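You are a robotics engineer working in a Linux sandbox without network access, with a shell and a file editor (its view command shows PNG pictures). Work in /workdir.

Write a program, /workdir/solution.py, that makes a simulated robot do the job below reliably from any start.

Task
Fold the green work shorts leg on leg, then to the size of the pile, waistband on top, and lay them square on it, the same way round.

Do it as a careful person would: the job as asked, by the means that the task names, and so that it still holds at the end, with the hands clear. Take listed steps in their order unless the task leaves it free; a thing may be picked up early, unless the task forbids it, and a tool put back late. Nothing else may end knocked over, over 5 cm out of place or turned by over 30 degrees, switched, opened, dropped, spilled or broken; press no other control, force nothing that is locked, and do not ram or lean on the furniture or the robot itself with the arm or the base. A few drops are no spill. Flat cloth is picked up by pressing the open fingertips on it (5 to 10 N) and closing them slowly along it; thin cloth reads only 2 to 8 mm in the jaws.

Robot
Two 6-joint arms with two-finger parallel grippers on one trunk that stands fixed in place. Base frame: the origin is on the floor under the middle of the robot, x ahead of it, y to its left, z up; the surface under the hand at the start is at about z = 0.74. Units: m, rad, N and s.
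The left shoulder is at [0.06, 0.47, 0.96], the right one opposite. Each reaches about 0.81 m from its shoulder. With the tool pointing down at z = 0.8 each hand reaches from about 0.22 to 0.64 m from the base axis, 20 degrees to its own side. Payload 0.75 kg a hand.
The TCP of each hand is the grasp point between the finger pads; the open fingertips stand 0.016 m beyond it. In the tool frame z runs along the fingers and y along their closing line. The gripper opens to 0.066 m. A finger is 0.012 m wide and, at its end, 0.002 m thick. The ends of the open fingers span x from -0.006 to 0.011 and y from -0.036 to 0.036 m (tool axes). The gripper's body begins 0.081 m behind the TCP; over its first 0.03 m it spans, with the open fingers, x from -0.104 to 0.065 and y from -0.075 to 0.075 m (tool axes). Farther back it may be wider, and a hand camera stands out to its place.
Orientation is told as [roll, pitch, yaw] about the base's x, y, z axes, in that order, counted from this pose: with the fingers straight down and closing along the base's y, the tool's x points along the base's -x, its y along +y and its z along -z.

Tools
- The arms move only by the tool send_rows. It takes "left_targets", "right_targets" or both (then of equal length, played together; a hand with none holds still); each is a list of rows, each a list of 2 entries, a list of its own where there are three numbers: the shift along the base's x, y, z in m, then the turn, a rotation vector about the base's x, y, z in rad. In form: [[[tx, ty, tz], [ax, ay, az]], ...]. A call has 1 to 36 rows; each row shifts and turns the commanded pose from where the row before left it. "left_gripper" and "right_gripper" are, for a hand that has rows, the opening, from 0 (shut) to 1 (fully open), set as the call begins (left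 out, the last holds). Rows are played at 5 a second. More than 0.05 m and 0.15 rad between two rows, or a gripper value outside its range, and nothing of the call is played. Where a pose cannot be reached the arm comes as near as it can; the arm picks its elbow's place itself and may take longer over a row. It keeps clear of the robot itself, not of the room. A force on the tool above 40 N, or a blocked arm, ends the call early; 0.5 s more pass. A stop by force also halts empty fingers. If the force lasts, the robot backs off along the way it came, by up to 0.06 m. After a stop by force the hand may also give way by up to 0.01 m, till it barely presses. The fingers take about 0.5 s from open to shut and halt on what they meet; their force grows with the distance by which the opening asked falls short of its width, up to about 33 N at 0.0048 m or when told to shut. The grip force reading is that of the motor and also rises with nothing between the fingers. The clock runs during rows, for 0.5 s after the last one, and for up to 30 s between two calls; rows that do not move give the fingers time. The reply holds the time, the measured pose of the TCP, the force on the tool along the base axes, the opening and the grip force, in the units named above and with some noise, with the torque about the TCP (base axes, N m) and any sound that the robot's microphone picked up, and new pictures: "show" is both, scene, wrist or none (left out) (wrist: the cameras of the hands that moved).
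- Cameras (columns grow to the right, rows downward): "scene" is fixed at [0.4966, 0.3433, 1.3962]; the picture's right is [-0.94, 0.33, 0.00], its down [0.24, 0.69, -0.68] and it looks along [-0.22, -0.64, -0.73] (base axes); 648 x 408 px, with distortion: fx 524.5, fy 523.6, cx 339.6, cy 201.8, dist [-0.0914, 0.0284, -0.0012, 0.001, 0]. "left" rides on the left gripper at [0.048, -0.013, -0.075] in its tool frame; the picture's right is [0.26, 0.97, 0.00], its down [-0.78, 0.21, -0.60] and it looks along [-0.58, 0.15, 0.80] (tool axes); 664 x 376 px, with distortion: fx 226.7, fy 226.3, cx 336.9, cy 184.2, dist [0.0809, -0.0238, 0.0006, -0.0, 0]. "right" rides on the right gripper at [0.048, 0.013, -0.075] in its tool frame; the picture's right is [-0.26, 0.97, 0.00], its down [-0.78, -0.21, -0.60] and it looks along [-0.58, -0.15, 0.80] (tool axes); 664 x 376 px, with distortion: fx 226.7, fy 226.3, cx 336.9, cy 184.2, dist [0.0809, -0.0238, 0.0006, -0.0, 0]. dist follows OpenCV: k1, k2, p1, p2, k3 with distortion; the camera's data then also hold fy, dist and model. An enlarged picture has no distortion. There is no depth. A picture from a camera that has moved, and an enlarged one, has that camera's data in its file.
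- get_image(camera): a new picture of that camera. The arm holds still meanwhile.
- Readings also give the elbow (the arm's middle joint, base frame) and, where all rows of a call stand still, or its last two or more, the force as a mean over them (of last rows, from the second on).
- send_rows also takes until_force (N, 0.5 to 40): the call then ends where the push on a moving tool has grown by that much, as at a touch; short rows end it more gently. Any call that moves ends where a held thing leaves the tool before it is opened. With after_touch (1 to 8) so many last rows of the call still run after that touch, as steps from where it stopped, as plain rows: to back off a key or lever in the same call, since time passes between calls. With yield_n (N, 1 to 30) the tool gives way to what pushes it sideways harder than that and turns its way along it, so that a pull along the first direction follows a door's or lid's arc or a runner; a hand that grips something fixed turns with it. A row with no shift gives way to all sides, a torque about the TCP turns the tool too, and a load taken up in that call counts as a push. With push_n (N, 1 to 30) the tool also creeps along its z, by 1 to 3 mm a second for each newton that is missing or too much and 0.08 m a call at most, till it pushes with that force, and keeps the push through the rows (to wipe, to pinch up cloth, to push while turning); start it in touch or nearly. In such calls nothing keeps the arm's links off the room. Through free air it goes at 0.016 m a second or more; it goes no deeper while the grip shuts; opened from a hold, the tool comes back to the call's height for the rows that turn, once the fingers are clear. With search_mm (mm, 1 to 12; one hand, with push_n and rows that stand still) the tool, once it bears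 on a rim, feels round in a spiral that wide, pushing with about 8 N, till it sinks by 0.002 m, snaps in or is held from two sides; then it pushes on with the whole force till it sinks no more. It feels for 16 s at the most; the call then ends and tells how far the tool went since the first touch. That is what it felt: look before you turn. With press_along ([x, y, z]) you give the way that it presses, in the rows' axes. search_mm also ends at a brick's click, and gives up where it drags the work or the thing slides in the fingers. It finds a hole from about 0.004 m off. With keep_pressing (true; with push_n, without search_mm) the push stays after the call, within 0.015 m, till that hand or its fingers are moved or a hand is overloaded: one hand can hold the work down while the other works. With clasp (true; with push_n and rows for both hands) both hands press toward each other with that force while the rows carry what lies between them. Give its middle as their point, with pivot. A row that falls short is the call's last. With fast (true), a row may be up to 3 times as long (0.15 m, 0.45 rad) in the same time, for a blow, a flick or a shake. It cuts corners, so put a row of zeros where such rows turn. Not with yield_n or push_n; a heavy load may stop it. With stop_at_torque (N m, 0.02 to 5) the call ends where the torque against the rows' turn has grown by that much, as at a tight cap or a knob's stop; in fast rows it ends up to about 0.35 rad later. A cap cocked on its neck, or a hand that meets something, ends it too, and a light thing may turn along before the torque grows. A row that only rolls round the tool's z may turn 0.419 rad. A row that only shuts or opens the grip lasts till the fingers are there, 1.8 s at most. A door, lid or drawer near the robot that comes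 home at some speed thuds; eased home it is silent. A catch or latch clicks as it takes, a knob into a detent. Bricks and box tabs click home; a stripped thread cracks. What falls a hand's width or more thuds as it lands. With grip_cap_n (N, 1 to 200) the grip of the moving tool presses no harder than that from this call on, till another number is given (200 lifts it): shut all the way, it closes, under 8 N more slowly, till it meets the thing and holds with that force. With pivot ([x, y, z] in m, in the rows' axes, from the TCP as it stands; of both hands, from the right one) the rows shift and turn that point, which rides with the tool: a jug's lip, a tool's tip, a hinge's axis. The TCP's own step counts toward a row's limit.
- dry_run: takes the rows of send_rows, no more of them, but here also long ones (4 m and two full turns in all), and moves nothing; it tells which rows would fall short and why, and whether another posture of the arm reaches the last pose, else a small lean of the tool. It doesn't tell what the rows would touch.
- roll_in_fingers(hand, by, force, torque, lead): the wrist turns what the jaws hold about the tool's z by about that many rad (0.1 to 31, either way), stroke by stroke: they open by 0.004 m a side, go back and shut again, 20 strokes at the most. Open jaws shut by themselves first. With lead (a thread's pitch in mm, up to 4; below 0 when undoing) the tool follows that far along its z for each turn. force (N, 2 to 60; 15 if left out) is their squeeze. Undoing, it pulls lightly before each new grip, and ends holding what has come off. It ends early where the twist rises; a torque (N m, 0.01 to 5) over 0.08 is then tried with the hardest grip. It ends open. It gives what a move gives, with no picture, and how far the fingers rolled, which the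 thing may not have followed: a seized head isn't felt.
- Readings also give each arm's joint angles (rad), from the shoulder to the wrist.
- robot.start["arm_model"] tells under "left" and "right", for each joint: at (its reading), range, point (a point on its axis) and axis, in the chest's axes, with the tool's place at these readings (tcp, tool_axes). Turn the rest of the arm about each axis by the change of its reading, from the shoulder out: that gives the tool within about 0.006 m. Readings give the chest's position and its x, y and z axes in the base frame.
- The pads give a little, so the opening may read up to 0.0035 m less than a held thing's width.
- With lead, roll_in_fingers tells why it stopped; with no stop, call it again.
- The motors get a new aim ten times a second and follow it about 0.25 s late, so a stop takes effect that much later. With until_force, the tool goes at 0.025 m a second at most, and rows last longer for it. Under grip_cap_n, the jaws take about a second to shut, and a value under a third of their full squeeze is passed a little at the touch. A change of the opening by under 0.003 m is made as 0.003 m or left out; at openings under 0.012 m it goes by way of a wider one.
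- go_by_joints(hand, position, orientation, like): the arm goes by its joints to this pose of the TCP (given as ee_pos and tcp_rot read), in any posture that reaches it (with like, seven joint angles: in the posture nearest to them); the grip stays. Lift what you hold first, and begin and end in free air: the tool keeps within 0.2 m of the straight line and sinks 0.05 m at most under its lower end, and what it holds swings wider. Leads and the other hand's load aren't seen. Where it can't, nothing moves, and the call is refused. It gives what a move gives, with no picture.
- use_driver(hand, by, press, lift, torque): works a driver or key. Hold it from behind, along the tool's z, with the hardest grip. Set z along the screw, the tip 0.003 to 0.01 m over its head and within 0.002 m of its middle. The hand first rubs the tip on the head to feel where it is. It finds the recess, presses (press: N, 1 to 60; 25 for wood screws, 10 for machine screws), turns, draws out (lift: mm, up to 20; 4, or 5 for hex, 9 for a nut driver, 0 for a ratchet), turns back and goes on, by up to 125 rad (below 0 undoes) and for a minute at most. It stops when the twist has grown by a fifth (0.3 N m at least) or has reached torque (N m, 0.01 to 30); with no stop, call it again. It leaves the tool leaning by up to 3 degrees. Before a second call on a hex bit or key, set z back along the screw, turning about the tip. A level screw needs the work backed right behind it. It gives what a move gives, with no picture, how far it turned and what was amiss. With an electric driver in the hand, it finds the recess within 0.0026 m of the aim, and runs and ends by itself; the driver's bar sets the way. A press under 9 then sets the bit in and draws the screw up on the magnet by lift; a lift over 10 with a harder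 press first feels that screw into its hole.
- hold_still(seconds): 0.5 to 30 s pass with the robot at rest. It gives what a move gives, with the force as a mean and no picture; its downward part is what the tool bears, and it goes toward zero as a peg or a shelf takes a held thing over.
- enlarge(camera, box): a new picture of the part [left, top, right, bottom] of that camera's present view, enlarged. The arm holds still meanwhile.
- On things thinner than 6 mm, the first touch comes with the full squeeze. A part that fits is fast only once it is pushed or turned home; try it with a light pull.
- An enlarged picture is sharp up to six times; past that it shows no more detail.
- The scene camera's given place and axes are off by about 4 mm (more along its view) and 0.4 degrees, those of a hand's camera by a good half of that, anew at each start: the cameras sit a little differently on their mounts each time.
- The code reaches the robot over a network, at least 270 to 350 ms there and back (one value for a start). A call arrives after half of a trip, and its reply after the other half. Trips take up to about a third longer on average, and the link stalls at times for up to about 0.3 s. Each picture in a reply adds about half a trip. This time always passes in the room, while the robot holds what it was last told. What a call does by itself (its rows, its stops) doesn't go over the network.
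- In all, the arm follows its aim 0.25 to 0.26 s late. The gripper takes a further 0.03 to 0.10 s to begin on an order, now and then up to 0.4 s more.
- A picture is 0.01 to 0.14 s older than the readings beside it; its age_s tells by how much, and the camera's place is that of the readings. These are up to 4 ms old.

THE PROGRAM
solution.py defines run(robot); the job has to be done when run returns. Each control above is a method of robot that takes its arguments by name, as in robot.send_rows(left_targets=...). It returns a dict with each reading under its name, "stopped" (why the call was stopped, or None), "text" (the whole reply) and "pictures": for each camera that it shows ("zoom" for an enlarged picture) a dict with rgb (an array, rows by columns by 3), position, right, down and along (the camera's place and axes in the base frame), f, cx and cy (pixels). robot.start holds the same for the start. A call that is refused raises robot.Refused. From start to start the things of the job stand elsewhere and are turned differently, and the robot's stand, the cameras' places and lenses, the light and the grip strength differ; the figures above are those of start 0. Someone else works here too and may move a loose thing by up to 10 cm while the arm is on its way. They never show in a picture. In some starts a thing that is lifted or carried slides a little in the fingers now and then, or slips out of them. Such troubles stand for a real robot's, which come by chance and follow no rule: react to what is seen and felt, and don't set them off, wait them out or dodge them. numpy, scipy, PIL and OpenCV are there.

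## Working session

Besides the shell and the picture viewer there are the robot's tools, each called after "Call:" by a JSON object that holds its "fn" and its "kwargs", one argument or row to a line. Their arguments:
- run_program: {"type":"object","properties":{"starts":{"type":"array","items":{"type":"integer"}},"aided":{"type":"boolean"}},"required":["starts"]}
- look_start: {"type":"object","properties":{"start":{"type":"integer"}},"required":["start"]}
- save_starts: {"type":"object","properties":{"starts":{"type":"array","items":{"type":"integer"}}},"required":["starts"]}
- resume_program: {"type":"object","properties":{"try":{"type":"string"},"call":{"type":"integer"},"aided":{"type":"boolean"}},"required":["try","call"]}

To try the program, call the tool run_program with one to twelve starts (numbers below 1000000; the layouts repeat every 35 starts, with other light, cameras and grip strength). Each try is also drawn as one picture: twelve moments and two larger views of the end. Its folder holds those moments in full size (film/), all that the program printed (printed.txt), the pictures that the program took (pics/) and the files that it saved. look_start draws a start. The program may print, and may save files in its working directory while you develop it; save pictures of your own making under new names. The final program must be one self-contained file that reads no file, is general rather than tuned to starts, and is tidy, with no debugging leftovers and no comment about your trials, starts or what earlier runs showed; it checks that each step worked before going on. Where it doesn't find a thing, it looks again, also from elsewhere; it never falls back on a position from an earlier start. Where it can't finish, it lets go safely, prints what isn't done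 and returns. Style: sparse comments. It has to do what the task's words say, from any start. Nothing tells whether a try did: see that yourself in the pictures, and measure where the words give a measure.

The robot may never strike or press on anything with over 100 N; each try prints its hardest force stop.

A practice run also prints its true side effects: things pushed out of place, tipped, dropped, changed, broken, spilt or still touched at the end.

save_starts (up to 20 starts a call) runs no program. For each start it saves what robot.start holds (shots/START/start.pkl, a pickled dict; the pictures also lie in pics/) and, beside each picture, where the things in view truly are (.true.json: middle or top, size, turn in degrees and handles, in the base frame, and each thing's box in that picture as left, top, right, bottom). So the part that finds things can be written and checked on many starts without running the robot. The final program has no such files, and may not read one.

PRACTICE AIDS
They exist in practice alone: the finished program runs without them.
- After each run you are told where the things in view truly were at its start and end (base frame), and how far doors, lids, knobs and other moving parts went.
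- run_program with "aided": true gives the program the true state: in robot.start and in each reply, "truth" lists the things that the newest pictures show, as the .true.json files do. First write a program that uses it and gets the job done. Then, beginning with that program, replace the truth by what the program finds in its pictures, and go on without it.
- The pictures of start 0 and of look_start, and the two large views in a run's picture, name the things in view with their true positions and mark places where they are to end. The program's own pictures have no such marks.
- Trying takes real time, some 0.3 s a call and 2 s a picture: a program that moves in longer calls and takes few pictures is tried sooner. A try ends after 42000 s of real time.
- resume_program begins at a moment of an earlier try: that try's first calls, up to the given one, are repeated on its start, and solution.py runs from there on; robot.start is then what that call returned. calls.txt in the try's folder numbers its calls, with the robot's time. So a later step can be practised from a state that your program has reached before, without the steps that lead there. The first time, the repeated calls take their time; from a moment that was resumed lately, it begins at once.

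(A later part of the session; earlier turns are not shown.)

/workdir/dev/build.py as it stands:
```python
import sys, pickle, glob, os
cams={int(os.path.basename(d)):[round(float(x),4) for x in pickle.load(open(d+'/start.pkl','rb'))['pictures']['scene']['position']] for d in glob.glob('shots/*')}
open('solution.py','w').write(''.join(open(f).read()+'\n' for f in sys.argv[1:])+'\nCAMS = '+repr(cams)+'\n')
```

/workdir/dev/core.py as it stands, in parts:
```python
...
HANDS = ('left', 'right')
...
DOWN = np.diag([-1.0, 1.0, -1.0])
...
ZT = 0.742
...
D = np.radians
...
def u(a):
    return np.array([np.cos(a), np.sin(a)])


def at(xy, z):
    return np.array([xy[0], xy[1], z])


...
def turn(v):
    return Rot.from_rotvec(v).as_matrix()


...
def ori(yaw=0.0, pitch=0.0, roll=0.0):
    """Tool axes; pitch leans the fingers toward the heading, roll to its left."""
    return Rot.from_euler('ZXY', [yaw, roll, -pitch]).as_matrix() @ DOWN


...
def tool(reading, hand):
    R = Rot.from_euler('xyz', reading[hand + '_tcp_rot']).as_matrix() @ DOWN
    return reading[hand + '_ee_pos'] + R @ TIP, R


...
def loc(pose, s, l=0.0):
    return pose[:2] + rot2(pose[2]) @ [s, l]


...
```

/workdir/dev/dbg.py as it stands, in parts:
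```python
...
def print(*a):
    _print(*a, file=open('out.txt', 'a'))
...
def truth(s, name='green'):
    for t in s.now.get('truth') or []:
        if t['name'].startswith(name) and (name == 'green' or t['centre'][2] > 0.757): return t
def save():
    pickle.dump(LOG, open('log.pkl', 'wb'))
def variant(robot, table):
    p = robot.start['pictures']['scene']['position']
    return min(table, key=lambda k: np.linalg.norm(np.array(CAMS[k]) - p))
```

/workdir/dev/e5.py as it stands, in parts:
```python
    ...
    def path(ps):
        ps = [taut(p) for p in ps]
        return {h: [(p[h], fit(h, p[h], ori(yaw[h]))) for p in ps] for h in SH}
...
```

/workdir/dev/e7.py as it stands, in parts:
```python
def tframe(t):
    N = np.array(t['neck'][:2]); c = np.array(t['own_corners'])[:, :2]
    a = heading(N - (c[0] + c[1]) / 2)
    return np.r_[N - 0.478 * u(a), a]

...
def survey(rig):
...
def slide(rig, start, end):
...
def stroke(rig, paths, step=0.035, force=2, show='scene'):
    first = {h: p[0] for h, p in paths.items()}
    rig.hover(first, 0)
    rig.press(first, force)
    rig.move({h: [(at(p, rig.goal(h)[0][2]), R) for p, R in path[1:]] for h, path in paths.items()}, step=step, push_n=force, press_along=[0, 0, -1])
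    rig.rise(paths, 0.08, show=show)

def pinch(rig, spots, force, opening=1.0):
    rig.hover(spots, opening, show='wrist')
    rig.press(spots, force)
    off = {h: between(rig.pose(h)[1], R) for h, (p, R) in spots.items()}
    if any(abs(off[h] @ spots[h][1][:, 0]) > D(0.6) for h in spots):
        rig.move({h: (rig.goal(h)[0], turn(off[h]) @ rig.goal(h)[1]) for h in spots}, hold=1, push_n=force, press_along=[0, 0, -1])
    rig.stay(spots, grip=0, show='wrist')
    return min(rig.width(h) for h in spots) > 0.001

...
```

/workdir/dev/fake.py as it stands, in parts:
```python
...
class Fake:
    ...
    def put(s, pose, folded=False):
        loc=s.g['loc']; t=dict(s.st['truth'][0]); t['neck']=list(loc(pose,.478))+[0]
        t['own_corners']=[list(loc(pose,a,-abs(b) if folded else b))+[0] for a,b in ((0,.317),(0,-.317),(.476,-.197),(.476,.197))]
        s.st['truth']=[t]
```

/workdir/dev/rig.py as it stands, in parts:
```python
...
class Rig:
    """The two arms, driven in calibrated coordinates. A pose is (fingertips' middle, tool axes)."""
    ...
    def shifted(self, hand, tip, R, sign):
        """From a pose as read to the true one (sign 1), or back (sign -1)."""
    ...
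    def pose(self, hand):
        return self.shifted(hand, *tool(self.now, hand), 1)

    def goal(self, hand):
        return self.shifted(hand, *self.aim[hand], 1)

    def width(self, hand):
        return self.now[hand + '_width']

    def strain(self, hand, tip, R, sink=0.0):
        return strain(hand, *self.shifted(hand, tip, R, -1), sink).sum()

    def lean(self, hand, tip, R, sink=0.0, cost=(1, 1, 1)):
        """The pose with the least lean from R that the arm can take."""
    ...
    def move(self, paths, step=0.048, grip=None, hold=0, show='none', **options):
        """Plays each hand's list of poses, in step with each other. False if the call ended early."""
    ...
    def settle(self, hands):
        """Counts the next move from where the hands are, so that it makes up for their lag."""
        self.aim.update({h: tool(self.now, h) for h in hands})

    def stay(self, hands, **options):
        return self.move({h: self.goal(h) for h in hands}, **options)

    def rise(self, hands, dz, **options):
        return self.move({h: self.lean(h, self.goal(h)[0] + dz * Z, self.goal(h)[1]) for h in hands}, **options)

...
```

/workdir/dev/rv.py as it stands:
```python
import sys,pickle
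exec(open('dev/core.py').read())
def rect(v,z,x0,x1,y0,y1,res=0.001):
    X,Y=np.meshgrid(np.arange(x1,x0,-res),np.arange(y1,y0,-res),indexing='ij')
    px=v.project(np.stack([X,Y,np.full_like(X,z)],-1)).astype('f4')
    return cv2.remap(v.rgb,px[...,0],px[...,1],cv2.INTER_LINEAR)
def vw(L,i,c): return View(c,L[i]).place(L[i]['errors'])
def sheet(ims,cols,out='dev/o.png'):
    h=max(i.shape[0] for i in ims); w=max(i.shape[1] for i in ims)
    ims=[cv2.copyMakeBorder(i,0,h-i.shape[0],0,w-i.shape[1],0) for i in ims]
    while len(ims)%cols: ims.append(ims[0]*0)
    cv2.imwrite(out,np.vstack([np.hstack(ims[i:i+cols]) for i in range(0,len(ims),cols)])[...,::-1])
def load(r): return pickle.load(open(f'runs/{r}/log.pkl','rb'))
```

View /workdir/dev/o.png

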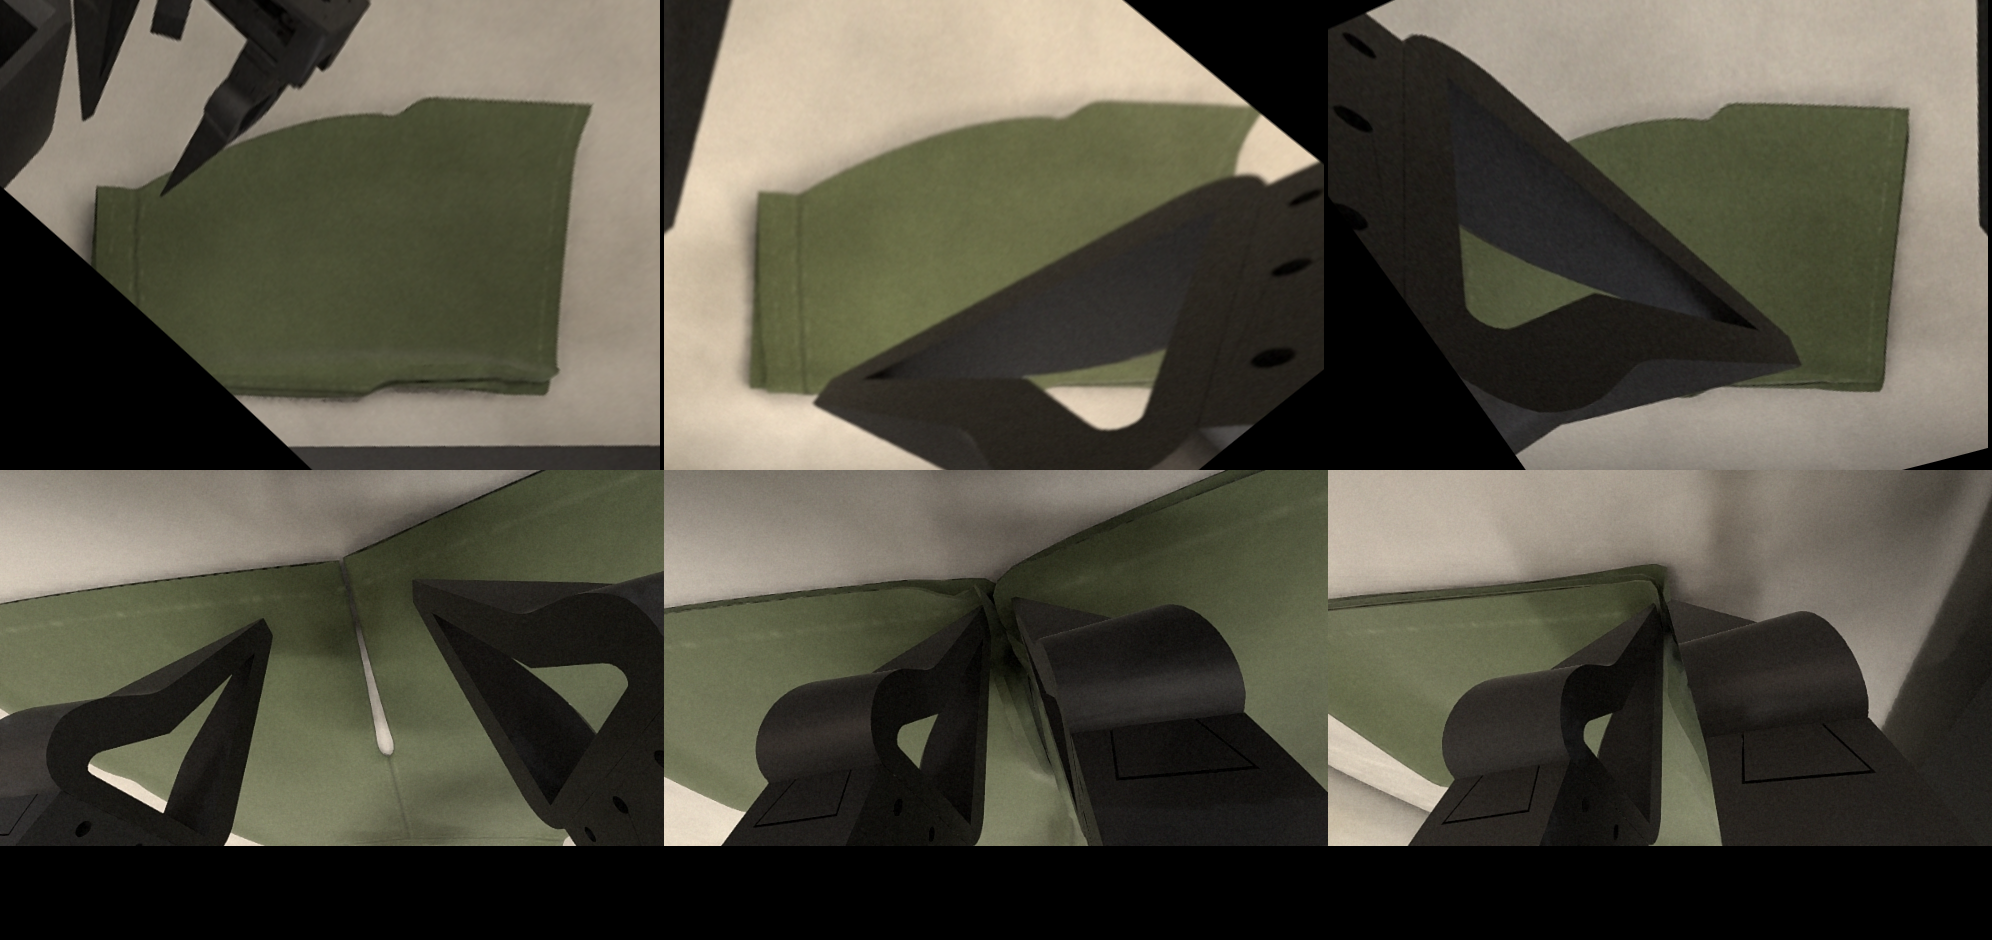

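```bash
cd /workdir; cat > /tmp/a.py <<'E'
exec(open('dev/rv.py').read())
exec(open('dev/rig.py').read())
import glob,os
np.set_printoptions(precision=1,suppress=True,linewidth=200)
def angs(R):
    a = np.degrees(Rot.from_matrix(R @ DOWN).as_euler('ZXY'))
    return np.array([a[0], -a[2], a[1]]).round(1)
ims=[]
for r in sorted(glob.glob('runs/011*')):
    L=load(os.path.basename(r))
    P=[i for i,x in enumerate(L) if set(x['pictures'])=={'left','right'}]
    i,j=P[1],P[2]
    def cor(x):
        t=[t for t in x['truth'] if t['name'].startswith('green')][0]; return np.array(t['own_corners'])[:,:2]
    rig=Rig.__new__(Rig); rig.errors=L[j]['errors']
    out=[]
    for k in (i,j-1,j):
        rig.now=L[k]; p,R=rig.pose('right'); out.append((angs(R)[2], round(L[k]['right_wrist_torque']@R[:,0],2), L[k]['right_ft_force'][2], round(1000*p[2],1)))
    side=R[:2,1]
    d=(cor(L[j])-cor(L[i]))[:2]@side*1000
    print(r[9:],'hem w %.3f'%np.linalg.norm(cor(L[i])[0]-cor(L[i])[1]),'moved',d,'pitch',angs(R)[1],[tuple(map(float,o)) for o in out],L[j]['right_width'],L[min(j+1,len(L)-1)]['right_width'])
    ims.append(np.vstack([L[k]['pictures']['right']['rgb'][40:250,200:500] for k in (i,j)]))
sheet(ims,6)
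E
python3 /tmp/a.py
```

```text
start1 hem w 0.594 moved [ 2.4 36.4] pitch -4.3 [(0.8, 0.28, 2.8, 771.1), (1.5, 0.78, 14.3, 745.3), (1.8, 0.09, 10.6, 744.6)] 0.0013 0.0008
start106 hem w 0.576 moved [-13.1  28.8] pitch -2.0 [(-0.6, 0.24, 3.7, 770.2), (0.6, 0.67, 13.2, 740.9), (0.7, 0.19, 10.9, 741.0)] 0.0024 0.0003
start141 hem w 0.594 moved [-7.2 35. ] pitch 2.7 [(-0.6, 0.2, 3.2, 769.7), (0.4, 0.15, 11.1, 743.3), (0.5, 0.15, 10.2, 742.8)] 0.0 0.0
start176 hem w 0.592 moved [ 0.5 33.5] pitch -3.4 [(0.6, 0.08, 2.5, 768.3), (1.6, 0.25, 11.0, 745.0), (1.4, -0.07, 9.7, 744.2)] 0.0 0.0
start211 hem w 0.591 moved [ 3.4 39.3] pitch -4.1 [(1.6, 0.26, 3.2, 769.8), (3.1, 0.6, 11.0, 748.1), (3.4, 0.15, 7.8, 746.6)] 0.0 0.0
start246 hem w 0.605 moved [-21.8  16.5] pitch -3.0 [(-1.1, 0.25, 2.3, 771.0), (-0.0, -0.14, 9.4, 740.7), (-0.0, -0.2, 9.8, 740.6)] 0.0071 0.0017
start281 hem w 0.586 moved [ 3.  34.3] pitch -4.1 [(0.6, 0.25, 2.9, 771.6), (2.3, 0.56, 10.9, 739.5), (2.5, -0.19, 7.3, 737.8)] 0.0 0.0
start316 hem w 0.574 moved [ 4.5 28.5] pitch 1.6 [(1.1, 0.18, 3.2, 768.3), (2.1, -0.03, 8.6, 746.2), (1.7, -0.23, 8.7, 745.0)] 0.0086 0.0
start351 hem w 0.576 moved [-12.7  29. ] pitch 0.9 [(-0.4, 0.28, 4.4, 771.6), (0.5, 0.88, 15.5, 744.1), (0.5, -0.04, 11.7, 744.1)] 0.0122 0.0019
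start36 hem w 0.578 moved [ 6.1 37.9] pitch -4.9 [(1.5, 0.32, 3.1, 769.8), (3.2, 0.08, 10.0, 740.9), (2.8, 0.01, 8.0, 738.6)] 0.0 0.0
start386 hem w 0.556 moved [-18.4  28.7] pitch 0.0 [(-0.8, 0.24, 3.7, 773.6), (0.4, 0.99, 18.2, 744.1), (0.7, 0.3, 13.8, 744.4)] 0.0115 0.0036
start71 hem w 0.598 moved [ 8. 35.] pitch 0.2 [(-0.7, 0.24, 2.1, 771.3), (0.0, 0.64, 12.0, 739.2), (0.3, 0.22, 9.9, 739.3)] 0.0 0.0
```

View /workdir/dev/o.png

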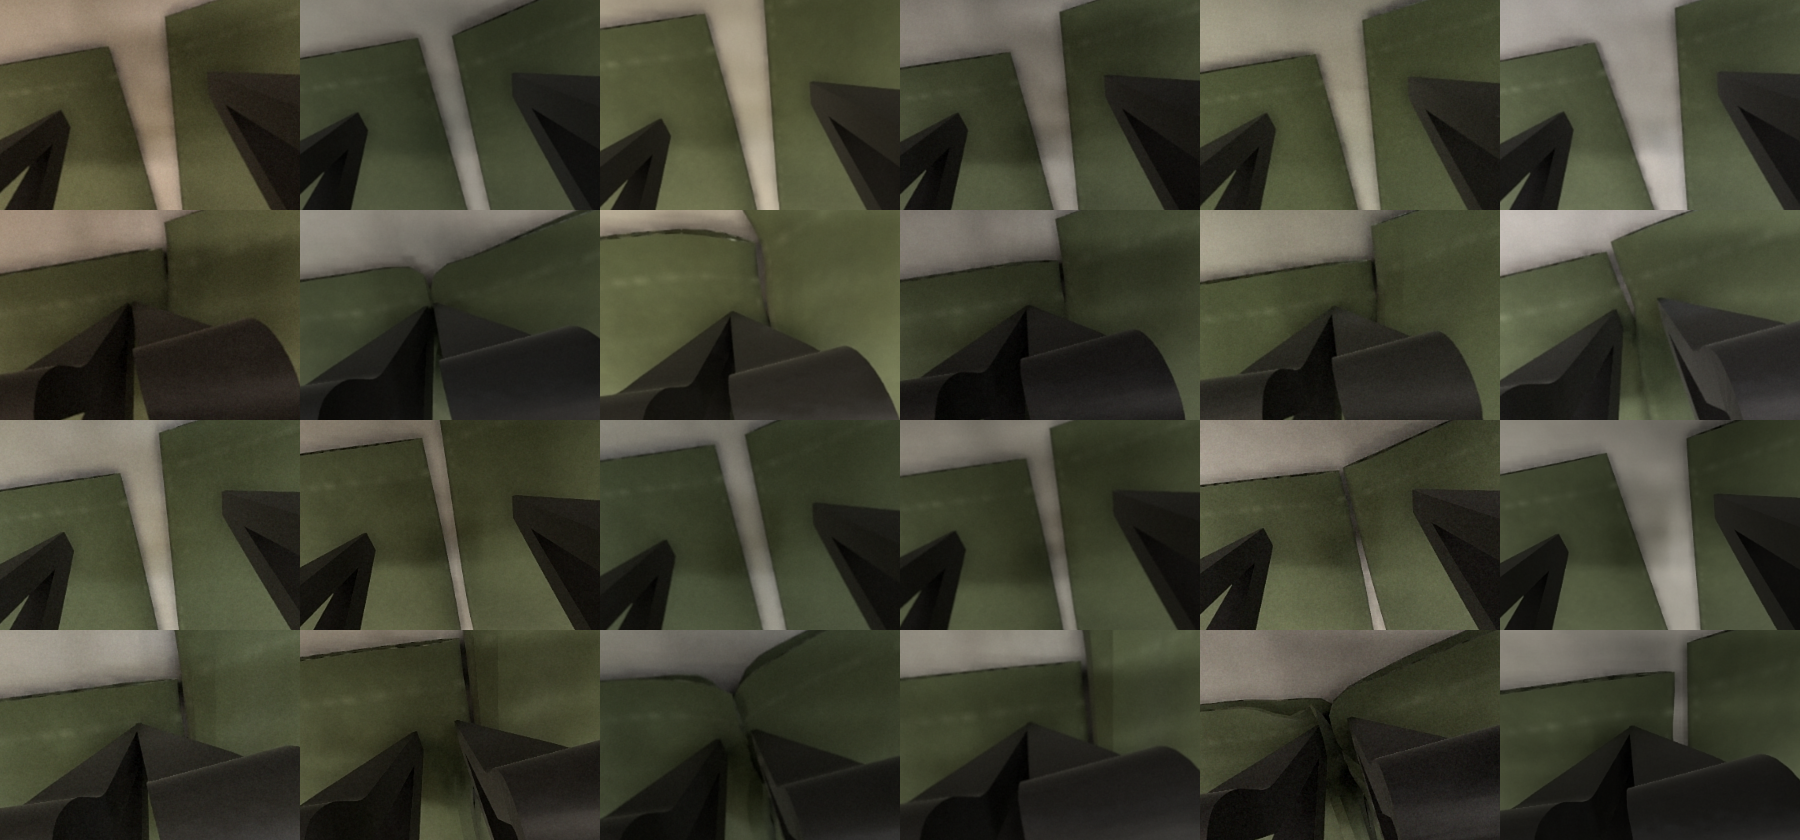

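```bash
cd /workdir; python3 - <<'E'
s=open('dev/e7.py').read()
open('dev/common.py','w').write(s[:s.index('def pinch(')])
E
cat > dev/e9.py <<'E'

def hemspot(rig, s=0.037):
    t = truth(rig); c = np.array(t['own_corners'])[:, :2]; pose = tframe(t)
    Q = (c[0] + c[1]) / 2
    sag = (0.634 - np.linalg.norm(c[0] - c[1])) * 0.6
    return at(Q + (s + sag) * u(pose[2]), ZT), ori(pose[2])

def level(rig, h, spot, force, pre):
    p, R = spot
    rig.move({h: (p + 0.012 * Z, R @ turn([pre, 0, 0]))}, step=0.03)
    rig.aim[h] = (tool(rig.now, h)[0], rig.shifted(h, p, R @ turn([pre, 0, 0]), -1)[1] @ np.eye(3))
    rig.aim[h] = (rig.aim[h][0], tool(rig.now, h)[1])
    rig.move({h: (p + 0.004 * Z, R @ turn([pre, 0, 0]))}, step=0.015, hold=3, push_n=force, press_along=[0, 0, -1])
    first = None
    for k in range(4):
        e = np.arcsin(R[2, 1]) - np.arcsin(rig.pose(h)[1][2, 1])
        first = e if first is None else first
        if abs(e) < D(0.25): break
        q, C = rig.goal(h)
        rig.move({h: (q, C @ turn([-e * np.sign(-C[2, 2]) * (1.0 if k else 1.2), 0, 0]))}, hold=1, push_n=force, press_along=[0, 0, -1])
    return first

def run(robot):
    table = {1: ('A', 8, (0, -0.8, 0.8)), 36: ('A', 8, (-0.5, 0.5, 0)), 71: ('A', 14, (0, 0.8, -0.8)), 106: ('A', 14, (-0.8, 0, 1.5)), 141: ('A', 20, (0, 1.5, -0.8)), 176: ('A', 20, (0.8, -1.5, 0)),
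             211: ('B', 8, (0, -0.8, 0.8)), 246: ('B', 8, (0.5, -0.5, 0)), 281: ('B', 14, (0, 0.8, -0.8)), 316: ('B', 14, (-0.8, 0, 1.5)), 351: ('B', 20, (0, 1.5, -0.8)), 386: ('B', 20, (0.8, -1.5, 0))}
    cfg, force, rolls = table[variant(robot, table)]; print(cfg, force, rolls)
    rig = Rig(robot)
    try:
        pose = survey(rig)
        if cfg == 'A':
            slide(rig, pose, np.array([0.235, 0.02, D(24)]))
        else:
            slide(rig, pose, np.array([0.28, 0.03, D(25)]))
            slide(rig, tframe(truth(rig)), np.array([0.33, -0.03, D(48)]))
        pose = tframe(truth(rig)); R = ori(pose[2])
        stroke(rig, {h: [rig.lean(h, at(loc(pose, 0.11, g * l), ZT), R, 0.02) for l in (0.165, 0.125)] for h, g in zip(HANDS, (1, -1))}, step=0.015)
        rig.move({'left': rig.lean('left', at(loc(pose, 0.44), 0.86), ori(pose[2]))}, grip=1)
        pre = 0.0
        for roll in rolls:
            p, R = hemspot(rig)
            R = R @ turn([-D(roll), 0, 0])
            print('== attempt', roll, angs(R), 'strain', rig.strain('right', p, R, 0.02))
            rig.move({'right': rig.lean('right', p + 0.05 * Z, R)}, grip=1, show='wrist')
            e = level(rig, 'right', (p, R), force, pre)
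            pre -= 0.8 * e
            rig.stay(['right'], grip=0, show='wrist')
            q, C = rig.goal('right')
            rig.move({'right': (q + 0.075 * Z, C)}, show='wrist', step=0.04)
            print('== result', roll, rig.width('right'))
            if roll == rolls[-1]: break
            rig.move({'right': (q + 0.012 * Z, C)}, hold=2, push_n=4, press_along=[0, 0, -1])
            rig.stay(['right'], grip=0.9)
            rig.rise(['right'], 0.06, show='wrist')
    finally:
        save()
E
python3 dev/build.py dev/core.py dev/rig.py dev/dbg.py dev/common.py dev/e9.py; cat /tmp/f1.py; python3 - <<'E'
exec(open('dev/core.py').read())
R=ori(0.3); print(np.degrees(Rot.from_matrix(R@turn([-D(1),0,0])@DOWN).as_euler('ZXY')), np.degrees(np.arcsin((R@turn([-D(1),0,0]))[2,1])))
E
```

```text
import sys; sys.path.insert(0,'dev')
from fake import *
g={}; exec(open('solution.py').read(),g)
g['save']=lambda:None; g['print']=lambda *a:print(*[x for x in a if not str(x).startswith('[[')]) if not str(a[0]).startswith('    T') else None
o1,o2=g['slide'],g['carry']
def slide(rig,a,b): o1(rig,a,b); rig.robot.put(b)
def carry(rig,*a): rig.robot.put(np.array([0.255,-0.19,np.pi/2]),True); o2(rig,*a)
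g['slide'],g['carry']=slide,carry
for s in sys.argv[1:]: g['run'](Fake(g,s))
[17.18873385  1.          0.        ] 0.9999999999999998
```

```bash
cd /workdir; python3 - <<'E'
s=open('dev/e9.py').read()
a=s.index("    rig.aim[h] = (tool"); b=s.index("    rig.move({h: (p + 0.004")
s=s[:a]+"    rig.settle([h])\n"+s[b:]
s=s.replace("-e * np.sign(-C[2, 2]) *","-e *")
open('dev/e9.py','w').write(s)
E
python3 dev/build.py dev/core.py dev/rig.py dev/dbg.py dev/common.py dev/e9.py
cat > /tmp/f3.py <<'E'
import sys; sys.path.insert(0,'dev')
from fake import *
g={}; exec(open('solution.py').read(),g)
g['save']=lambda:None; g['print']=lambda *a:print(*a) if str(a[0]).startswith(('==','A','B')) else None
o1=g['slide']
def slide(rig,a,b): o1(rig,a,b); rig.robot.put(b)
g['slide']=slide
for s in sys.argv[1:]: f=Fake(g,s); g['run'](f); print(f.t)
E
python3 /tmp/f3.py 1 386 2>&1 | cut -c1-200 | head -40
```

```text
A 8 (0, -0.8, 0.8)
== attempt 0 [24. -0.  0.] strain 0.0
== result 0 0.004
== attempt -0.8 [24.  -0.  -0.8] strain 0.0
== result -0.8 0.004
== attempt 0.8 [24.   0.   0.8] strain 0.0
== result 0.8 0.004
48.099999999999994
B 20 (0.8, -1.5, 0)
== attempt 0.8 [48.  -0.   0.8] strain 0.0
== result 0.8 0.004
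== attempt -1.5 [48.  -0.  -1.5] strain 0.0
== result -1.5 0.004
== attempt 0 [48. -0.  0.] strain 0.0
== result 0 0.004
55.29999999999999
```

Call:
{"fn": "run_program", "kwargs": {
  "starts": [1,36,71,106,141,176,211,246,281,316,351,386],
  "aided": true
}}

```text
start 1: the program ran to its end; ended at 64 s after 34 calls; force stops 0; side effects: ws shorts is still touched; picture: runs/014_start1/film.png
truly, at the start (base frame, m): green work shorts middle [0.468, 0.079, 0.743], its own corners (two of the hem, then the upper outer ends) [[0.223, 0.39, 0.746], [0.238, -0.244, 0.746], [0.714, -0.114, 0.747], [0.704, 0.279, 0.751]], the middle of its top edge [0.71, 0.085, 0.742], 100% lying open; folded work shorts middle [0.356, -0.491, 0.764], turned -82.0 degrees
truly, at the end (base frame, m): green work shorts middle [0.446, 0.12, 0.755], its own corners (two of the hem, then the upper outer ends) [[0.128, 0.216, 0.746], [0.253, -0.144, 0.755], [0.719, 0.007, 0.746], [0.594, 0.377, 0.75]], the middle of its top edge [0.681, 0.202, 0.742], 84% lying open

start 36: the program ran to its end; ended at 59 s after 31 calls; force stops 0; side effects: ws shorts is still touched; picture: runs/014_start36/film.png
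truly, at the start (base frame, m): green work shorts middle [0.468, 0.079, 0.743], its own corners (two of the hem, then the upper outer ends) [[0.223, 0.39, 0.746], [0.238, -0.244, 0.746], [0.714, -0.114, 0.747], [0.704, 0.279, 0.751]], the middle of its top edge [0.71, 0.085, 0.742], 100% lying open
truly, at the end (base frame, m): green work shorts middle [0.44, 0.11, 0.754], its own corners (two of the hem, then the upper outer ends) [[0.121, 0.2, 0.754], [0.272, -0.178, 0.756], [0.723, 0.014, 0.746], [0.575, 0.373, 0.752]], the middle of its top edge [0.672, 0.205, 0.742], 86% lying open

start 71: the program ran to its end; ended at 67 s after 37 calls; force stops 0; side effects: ws shorts is still touched; picture: runs/014_start71/film.png
truly, at the start (base frame, m): green work shorts middle [0.468, 0.079, 0.743], its own corners (two of the hem, then the upper outer ends) [[0.223, 0.39, 0.746], [0.238, -0.244, 0.746], [0.714, -0.113, 0.747], [0.704, 0.279, 0.751]], the middle of its top edge [0.71, 0.085, 0.742], 100% lying open; folded work shorts middle [0.356, -0.491, 0.764], turned -82.0 degrees; folded work shorts middle [0.338, -0.49, 0.748], turned -84.0 degrees
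truly, at the end (base frame, m): green work shorts middle [0.437, 0.103, 0.748], its own corners (two of the hem, then the upper outer ends) [[0.11, 0.203, 0.756], [0.285, -0.2, 0.745], [0.724, 0.012, 0.746], [0.569, 0.366, 0.751]], the middle of its top edge [0.668, 0.202, 0.742], 87% lying open

start 106: the program ran to its end; ended at 60 s after 33 calls; force stops 0; side effects: ws shorts is still touched; picture: runs/014_start106/film.png
truly, at the start (base frame, m): green work shorts middle [0.468, 0.079, 0.743], its own corners (two of the hem, then the upper outer ends) [[0.223, 0.39, 0.746], [0.238, -0.244, 0.746], [0.714, -0.114, 0.747], [0.704, 0.279, 0.751]], the middle of its top edge [0.71, 0.085, 0.742], 100% lying open; folded work shorts middle [0.356, -0.491, 0.764], turned -82.0 degrees
truly, at the end (base frame, m): green work shorts middle [0.439, 0.117, 0.754], its own corners (two of the hem, then the upper outer ends) [[0.117, 0.22, 0.756], [0.261, -0.17, 0.749], [0.718, 0.009, 0.746], [0.583, 0.374, 0.751]], the middle of its top edge [0.674, 0.202, 0.742], 86% lying open

start 141: the program ran to its end; ended at 61 s after 36 calls; force stops 0; side effects: ws shorts is still touched; picture: runs/014_start141/film.png
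truly, at the start (base frame, m): green work shorts middle [0.468, 0.079, 0.743], its own corners (two of the hem, then the upper outer ends) [[0.223, 0.39, 0.746], [0.238, -0.244, 0.746], [0.714, -0.114, 0.747], [0.704, 0.279, 0.751]], the middle of its top edge [0.71, 0.085, 0.742], 100% lying open; folded work shorts middle [0.356, -0.491, 0.764], turned -82.0 degrees; folded work shorts middle [0.338, -0.49, 0.748], turned -84.0 degrees
truly, at the end (base frame, m): green work shorts middle [0.443, 0.116, 0.755], its own corners (two of the hem, then the upper outer ends) [[0.127, 0.212, 0.755], [0.256, -0.156, 0.743], [0.721, 0.006, 0.745], [0.587, 0.37, 0.753]], the middle of its top edge [0.678, 0.199, 0.742], 84% lying open

start 176: the program ran to its end; ended at 75 s after 38 calls; force stops 0; side effects: ws shorts is still touched; picture: runs/014_start176/film.png
truly, at the start (base frame, m): green work shorts middle [0.468, 0.079, 0.743], its own corners (two of the hem, then the upper outer ends) [[0.223, 0.39, 0.746], [0.238, -0.244, 0.746], [0.714, -0.114, 0.747], [0.704, 0.279, 0.751]], the middle of its top edge [0.71, 0.085, 0.742], 100% lying open; folded work shorts middle [0.356, -0.491, 0.764], turned -82.0 degrees; folded work shorts middle [0.338, -0.49, 0.748], turned -84.0 degrees
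truly, at the end (base frame, m): green work shorts middle [0.437, 0.115, 0.753], its own corners (two of the hem, then the upper outer ends) [[0.129, 0.205, 0.751], [0.244, -0.147, 0.743], [0.71, 0.004, 0.746], [0.581, 0.366, 0.755]], the middle of its top edge [0.675, 0.199, 0.742], 81% lying open

start 211: the program ran to its end; ended at 62 s after 37 calls; force stops 0; side effects: none; picture: runs/014_start211/film.png
truly, at the start (base frame, m): green work shorts middle [0.468, 0.079, 0.743], its own corners (two of the hem, then the upper outer ends) [[0.223, 0.39, 0.746], [0.238, -0.244, 0.746], [0.714, -0.113, 0.747], [0.704, 0.279, 0.751]], the middle of its top edge [0.71, 0.085, 0.742], 100% lying open; folded work shorts middle [0.356, -0.491, 0.764], turned -82.0 degrees; folded work shorts middle [0.338, -0.49, 0.748], turned -84.0 degrees
truly, at the end (base frame, m): green work shorts middle [0.487, 0.159, 0.744], its own corners (two of the hem, then the upper outer ends) [[0.151, 0.306, 0.742], [0.457, -0.226, 0.742], [0.778, 0.149, 0.747], [0.567, 0.43, 0.753]], the middle of its top edge [0.652, 0.3, 0.742], 90% lying open

start 246: the program ran to its end; ended at 62 s after 37 calls; force stops 0; side effects: none; picture: runs/014_start246/film.png
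truly, at the start (base frame, m): green work shorts middle [0.468, 0.079, 0.743], its own corners (two of the hem, then the upper outer ends) [[0.223, 0.39, 0.746], [0.238, -0.244, 0.746], [0.714, -0.113, 0.747], [0.704, 0.279, 0.751]], the middle of its top edge [0.71, 0.085, 0.742], 100% lying open; folded work shorts middle [0.356, -0.491, 0.764], turned -82.0 degrees
truly, at the end (base frame, m): green work shorts middle [0.491, 0.16, 0.744], its own corners (two of the hem, then the upper outer ends) [[0.153, 0.312, 0.742], [0.466, -0.225, 0.742], [0.783, 0.154, 0.746], [0.568, 0.427, 0.75]], the middle of its top edge [0.651, 0.303, 0.742], 90% lying open

start 281: the program ran to its end; ended at 63 s after 41 calls; force stops 0; side effects: none; picture: runs/014_start281/film.png
truly, at the start (base frame, m): green work shorts middle [0.468, 0.079, 0.743], its own corners (two of the hem, then the upper outer ends) [[0.223, 0.39, 0.746], [0.238, -0.244, 0.746], [0.714, -0.114, 0.747], [0.704, 0.279, 0.751]], the middle of its top edge [0.71, 0.085, 0.742], 100% lying open; folded work shorts middle [0.356, -0.491, 0.764], turned -82.0 degrees; folded work shorts middle [0.338, -0.49, 0.748], turned -84.0 degrees
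truly, at the end (base frame, m): green work shorts middle [0.491, 0.161, 0.745], its own corners (two of the hem, then the upper outer ends) [[0.153, 0.316, 0.742], [0.467, -0.219, 0.742], [0.782, 0.158, 0.746], [0.569, 0.427, 0.747]], the middle of its top edge [0.65, 0.306, 0.742], 88% lying open

start 316: the program ran to its end; ended at 59 s after 37 calls; force stops 0; side effects: none; picture: runs/014_start316/film.png
truly, at the start (base frame, m): green work shorts middle [0.468, 0.079, 0.743], its own corners (two of the hem, then the upper outer ends) [[0.223, 0.39, 0.746], [0.238, -0.244, 0.746], [0.714, -0.114, 0.747], [0.704, 0.279, 0.751]], the middle of its top edge [0.71, 0.085, 0.742], 100% lying open; folded work shorts middle [0.356, -0.491, 0.764], turned -82.0 degrees; folded work shorts middle [0.338, -0.49, 0.748], turned -84.0 degrees
truly, at the end (base frame, m): green work shorts middle [0.49, 0.162, 0.744], its own corners (two of the hem, then the upper outer ends) [[0.151, 0.312, 0.742], [0.467, -0.224, 0.742], [0.783, 0.155, 0.746], [0.565, 0.433, 0.753]], the middle of its top edge [0.653, 0.304, 0.742], 90% lying open

start 351: the program ran to its end; ended at 64 s after 38 calls; force stops 0; side effects: none; picture: runs/014_start351/film.png
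truly, at the start (base frame, m): green work shorts middle [0.468, 0.079, 0.743], its own corners (two of the hem, then the upper outer ends) [[0.223, 0.39, 0.746], [0.238, -0.244, 0.746], [0.714, -0.114, 0.747], [0.704, 0.279, 0.751]], the middle of its top edge [0.71, 0.085, 0.742], 100% lying open; folded work shorts middle [0.356, -0.491, 0.764], turned -82.0 degrees
truly, at the end (base frame, m): green work shorts middle [0.484, 0.159, 0.744], its own corners (two of the hem, then the upper outer ends) [[0.155, 0.319, 0.742], [0.445, -0.225, 0.742], [0.775, 0.143, 0.746], [0.568, 0.429, 0.753]], the middle of its top edge [0.651, 0.298, 0.742], 89% lying open

start 386: the program ran to its end; ended at 63 s after 37 calls; force stops 0; side effects: none; picture: runs/014_start386/film.png
truly, at the start (base frame, m): green work shorts middle [0.468, 0.079, 0.743], its own corners (two of the hem, then the upper outer ends) [[0.223, 0.39, 0.746], [0.238, -0.244, 0.746], [0.714, -0.114, 0.747], [0.704, 0.279, 0.751]], the middle of its top edge [0.71, 0.085, 0.742], 100% lying open; folded work shorts middle [0.356, -0.491, 0.764], turned -82.0 degrees; folded work shorts middle [0.338, -0.49, 0.748], turned -84.0 degrees
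truly, at the end (base frame, m): green work shorts middle [0.488, 0.16, 0.744], its own corners (two of the hem, then the upper outer ends) [[0.154, 0.314, 0.742], [0.462, -0.226, 0.742], [0.78, 0.151, 0.746], [0.569, 0.426, 0.749]], the middle of its top edge [0.651, 0.302, 0.742], 90% lying open
```

```bash
cd /workdir; cat > /tmp/a.py <<'E'
exec(open('dev/rv.py').read())
exec(open('dev/rig.py').read())
import glob,os,re
np.set_printoptions(precision=0,suppress=True,linewidth=200)
def angs(R):
    a = np.degrees(Rot.from_matrix(R @ DOWN).as_euler('ZXY'))
    return np.array([a[0], -a[2], a[1]]).round(1)
for grp,S in (('A',(1,36,71,106,141,176)),('B',(211,246,281,316,351,386))):
  ims=[]
  for s in S:
    r=f'014_start{s}'; L=load(r)
    print(s,open(f'runs/{r}/out.txt').readline().strip())
    P=[i for i,x in enumerate(L) if set(x['pictures'])=={'right'}]
    def cor(x):
        t=[t for t in x['truth'] if t['name'].startswith('green')][0]; return np.array(t['own_corners'])[:,:2]
    rig=Rig.__new__(Rig); rig.errors=L[-1]['errors']
    for a in range(3):
        i,j,k=P[4*a:4*a+3]
        rolls=[]
        for m in range(i+1,j+1):
            rig.now=L[m]; p,R=rig.pose('right'); rolls.append(float(angs(R)[2]))
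        d=(cor(L[j])-cor(L[i]))[:2]@R[:2,1]*1000
        print('   hem %.3f'%np.linalg.norm(cor(L[i])[0]-cor(L[i])[1]),'moved',d,'rolls',rolls,'F',L[j-1]['right_ft_force'][2],'z %.1f'%(1000*p[2]),L[j]['right_width'],L[k]['right_width'])
        ims+=[cv2.resize(L[m]['pictures']['right']['rgb'][40:250,230:480],None,fx=.8,fy=.8,interpolation=cv2.INTER_AREA) for m in (i,j,k)]
  sheet(ims,9,'dev/o.png' if grp=='A' else 'dev/o2.png')
E
python3 /tmp/a.py
```

```text
1 A 8 (0, -0.8, 0.8)
   hem 0.556 moved [-12.  30.] rolls [-0.2, 0.1, 0.8] F 15.0 z 746.4 0.007 0.0021
   hem 0.513 moved [-17.  35.] rolls [-1.4, -0.1, -0.6, -0.5] F 11.2 z 745.3 0.0073 0.007
   hem 0.465 moved [-2. 11.] rolls [2.1, 1.7, 1.1, 0.8, 0.9] F 3.7 z 746.8 0.007 0.0068
36 A 8 (-0.5, 0.5, 0)
   hem 0.554 moved [-17.  32.] rolls [-0.3, -0.4, 0.1] F 12.1 z 739.5 0.003 0.0027
   hem 0.514 moved [-18.  27.] rolls [0.2, 0.4, 0.8] F 11.7 z 739.6 0.0043 0.0043
   hem 0.470 moved [ 0. -1.] rolls [-0.3, 0.0, -0.1] F 1.8 z 740.9 0.0078 0.0038
71 A 14 (0, 0.8, -0.8)
   hem 0.556 moved [-13.  40.] rolls [-0.2, 0.6, 0.4, -0.1, -0.2] F 15.3 z 739.8 0.007 0.0032
   hem 0.506 moved [-9. 26.] rolls [0.3, 0.7, 1.3] F 16.5 z 739.9 0.0036 0.0036
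   hem 0.472 moved [-15.   4.] rolls [-1.3, -1.3, -0.3, -0.3, -0.1, -0.5, -0.9] F 13.1 z 739.8 0.0043 0.0041
106 A 14 (-0.8, 0, 1.5)
   hem 0.558 moved [-13.  37.] rolls [-0.7, -0.1, -0.5, -0.9, -0.8] F 16.6 z 741.4 0.0046 0.0028
   hem 0.511 moved [-8. 37.] rolls [-0.9, -0.1, 0.5] F 16.1 z 741.4 0.0035 0.0035
   hem 0.471 moved [-2. -1.] rolls [1.4, 1.7, 1.7] F 2.9 z 745.5 0.0038 0.0035
141 A 20 (0, 1.5, -0.8)
   hem 0.554 moved [-18.  44.] rolls [0.1, 0.9, 0.1, 0.4] F 21.0 z 742.7 0.0077 0.0027
   hem 0.501 moved [-10.  31.] rolls [0.7, 1.5, 1.9] F 21.1 z 742.9 0.0046 0.0045
   hem 0.459 moved [-0. -2.] rolls [1.2, 1.0, 0.8, 0.3, -0.5, -0.5, -0.7] F 1.9 z 744.5 0.0045 0.0045
176 A 20 (0.8, -1.5, 0)
   hem 0.552 moved [-14.  39.] rolls [0.6, 1.6, 1.1, 1.1, 0.7, 0.9] F 22.1 z 745.0 0.0062 0.0023
   hem 0.505 moved [-33.  22.] rolls [-1.6, -1.6, -1.8] F 8.8 z 746.2 0.0047 0.0044
   hem 0.451 moved [-10.  25.] rolls [0.3, 0.5, -0.4, 0.3, 0.4, 0.6, 0.8] F 12.8 z 746.2 0.007 0.0068
211 B 8 (0, -0.8, 0.8)
   hem 0.614 moved [0. 0.] rolls [0.0, -0.0, 0.0] F 2.5 z 757.8 0.0 0.0
   hem 0.614 moved [0. 0.] rolls [0.0, -0.3, -0.7, -0.7] F 2.3 z 763.9 0.0 0.0
   hem 0.614 moved [0. 0.] rolls [1.0, 1.1, 0.7, 0.3] F 2.7 z 754.4 0.0 0.0
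246 B 8 (0.5, -0.5, 0)
   hem 0.622 moved [0. 0.] rolls [0.7, 0.7, 0.7] F 3.0 z 752.7 0.0 0.0
   hem 0.622 moved [0. 0.] rolls [0.2, -0.2, -0.5, -0.3] F 2.4 z 770.2 0.0 0.0
   hem 0.622 moved [0. 0.] rolls [1.1, 0.7, -0.0, -0.1] F 2.1 z 764.7 0.0 0.0
281 B 14 (0, 0.8, -0.8)
   hem 0.620 moved [0. 0.] rolls [1.4, 1.3, 0.5, 0.2, -0.2] F 1.8 z 752.1 0.0 0.0
   hem 0.620 moved [0. 0.] rolls [1.6, 1.3, 1.1, 0.8, 0.5] F 1.1 z 745.7 0.0 0.0
   hem 0.620 moved [0. 0.] rolls [0.9, 0.5, -0.4, -1.0, -0.8] F 1.3 z 757.8 0.0 0.0
316 B 14 (-0.8, 0, 1.5)
   hem 0.622 moved [0. 0.] rolls [0.0, -0.2, -0.9, -1.3] F 3.1 z 743.3 0.0 0.0
   hem 0.622 moved [0. 0.] rolls [0.7, 0.3, 0.0, -0.3] F 1.0 z 755.8 0.0 0.0
   hem 0.622 moved [0. 0.] rolls [1.2, 1.3, 1.2] F 2.3 z 764.3 0.0 0.0
351 B 20 (0, 1.5, -0.8)
   hem 0.616 moved [0. 0.] rolls [0.4, 0.4, 0.1, -0.2] F 3.5 z 747.6 0.0 0.0
   hem 0.616 moved [0. 0.] rolls [1.9, 1.9, 1.3, 1.3] F 2.6 z 762.4 0.0 0.0
   hem 0.616 moved [0. 0.] rolls [-0.2, -0.1, -1.0, -1.6] F 1.9 z 766.6 0.0 0.0
386 B 20 (0.8, -1.5, 0)
   hem 0.622 moved [0. 0.] rolls [1.0, 1.1, 0.9, 0.2] F 1.2 z 745.6 0.0 0.0
   hem 0.622 moved [0. 0.] rolls [-0.8, -1.1, -1.6, -1.8] F -0.2 z 747.3 0.0 0.0
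   hem 0.622 moved [0. 0.] rolls [0.0, -0.1, -0.1] F 0.8 z 766.1 0.0 0.0
```

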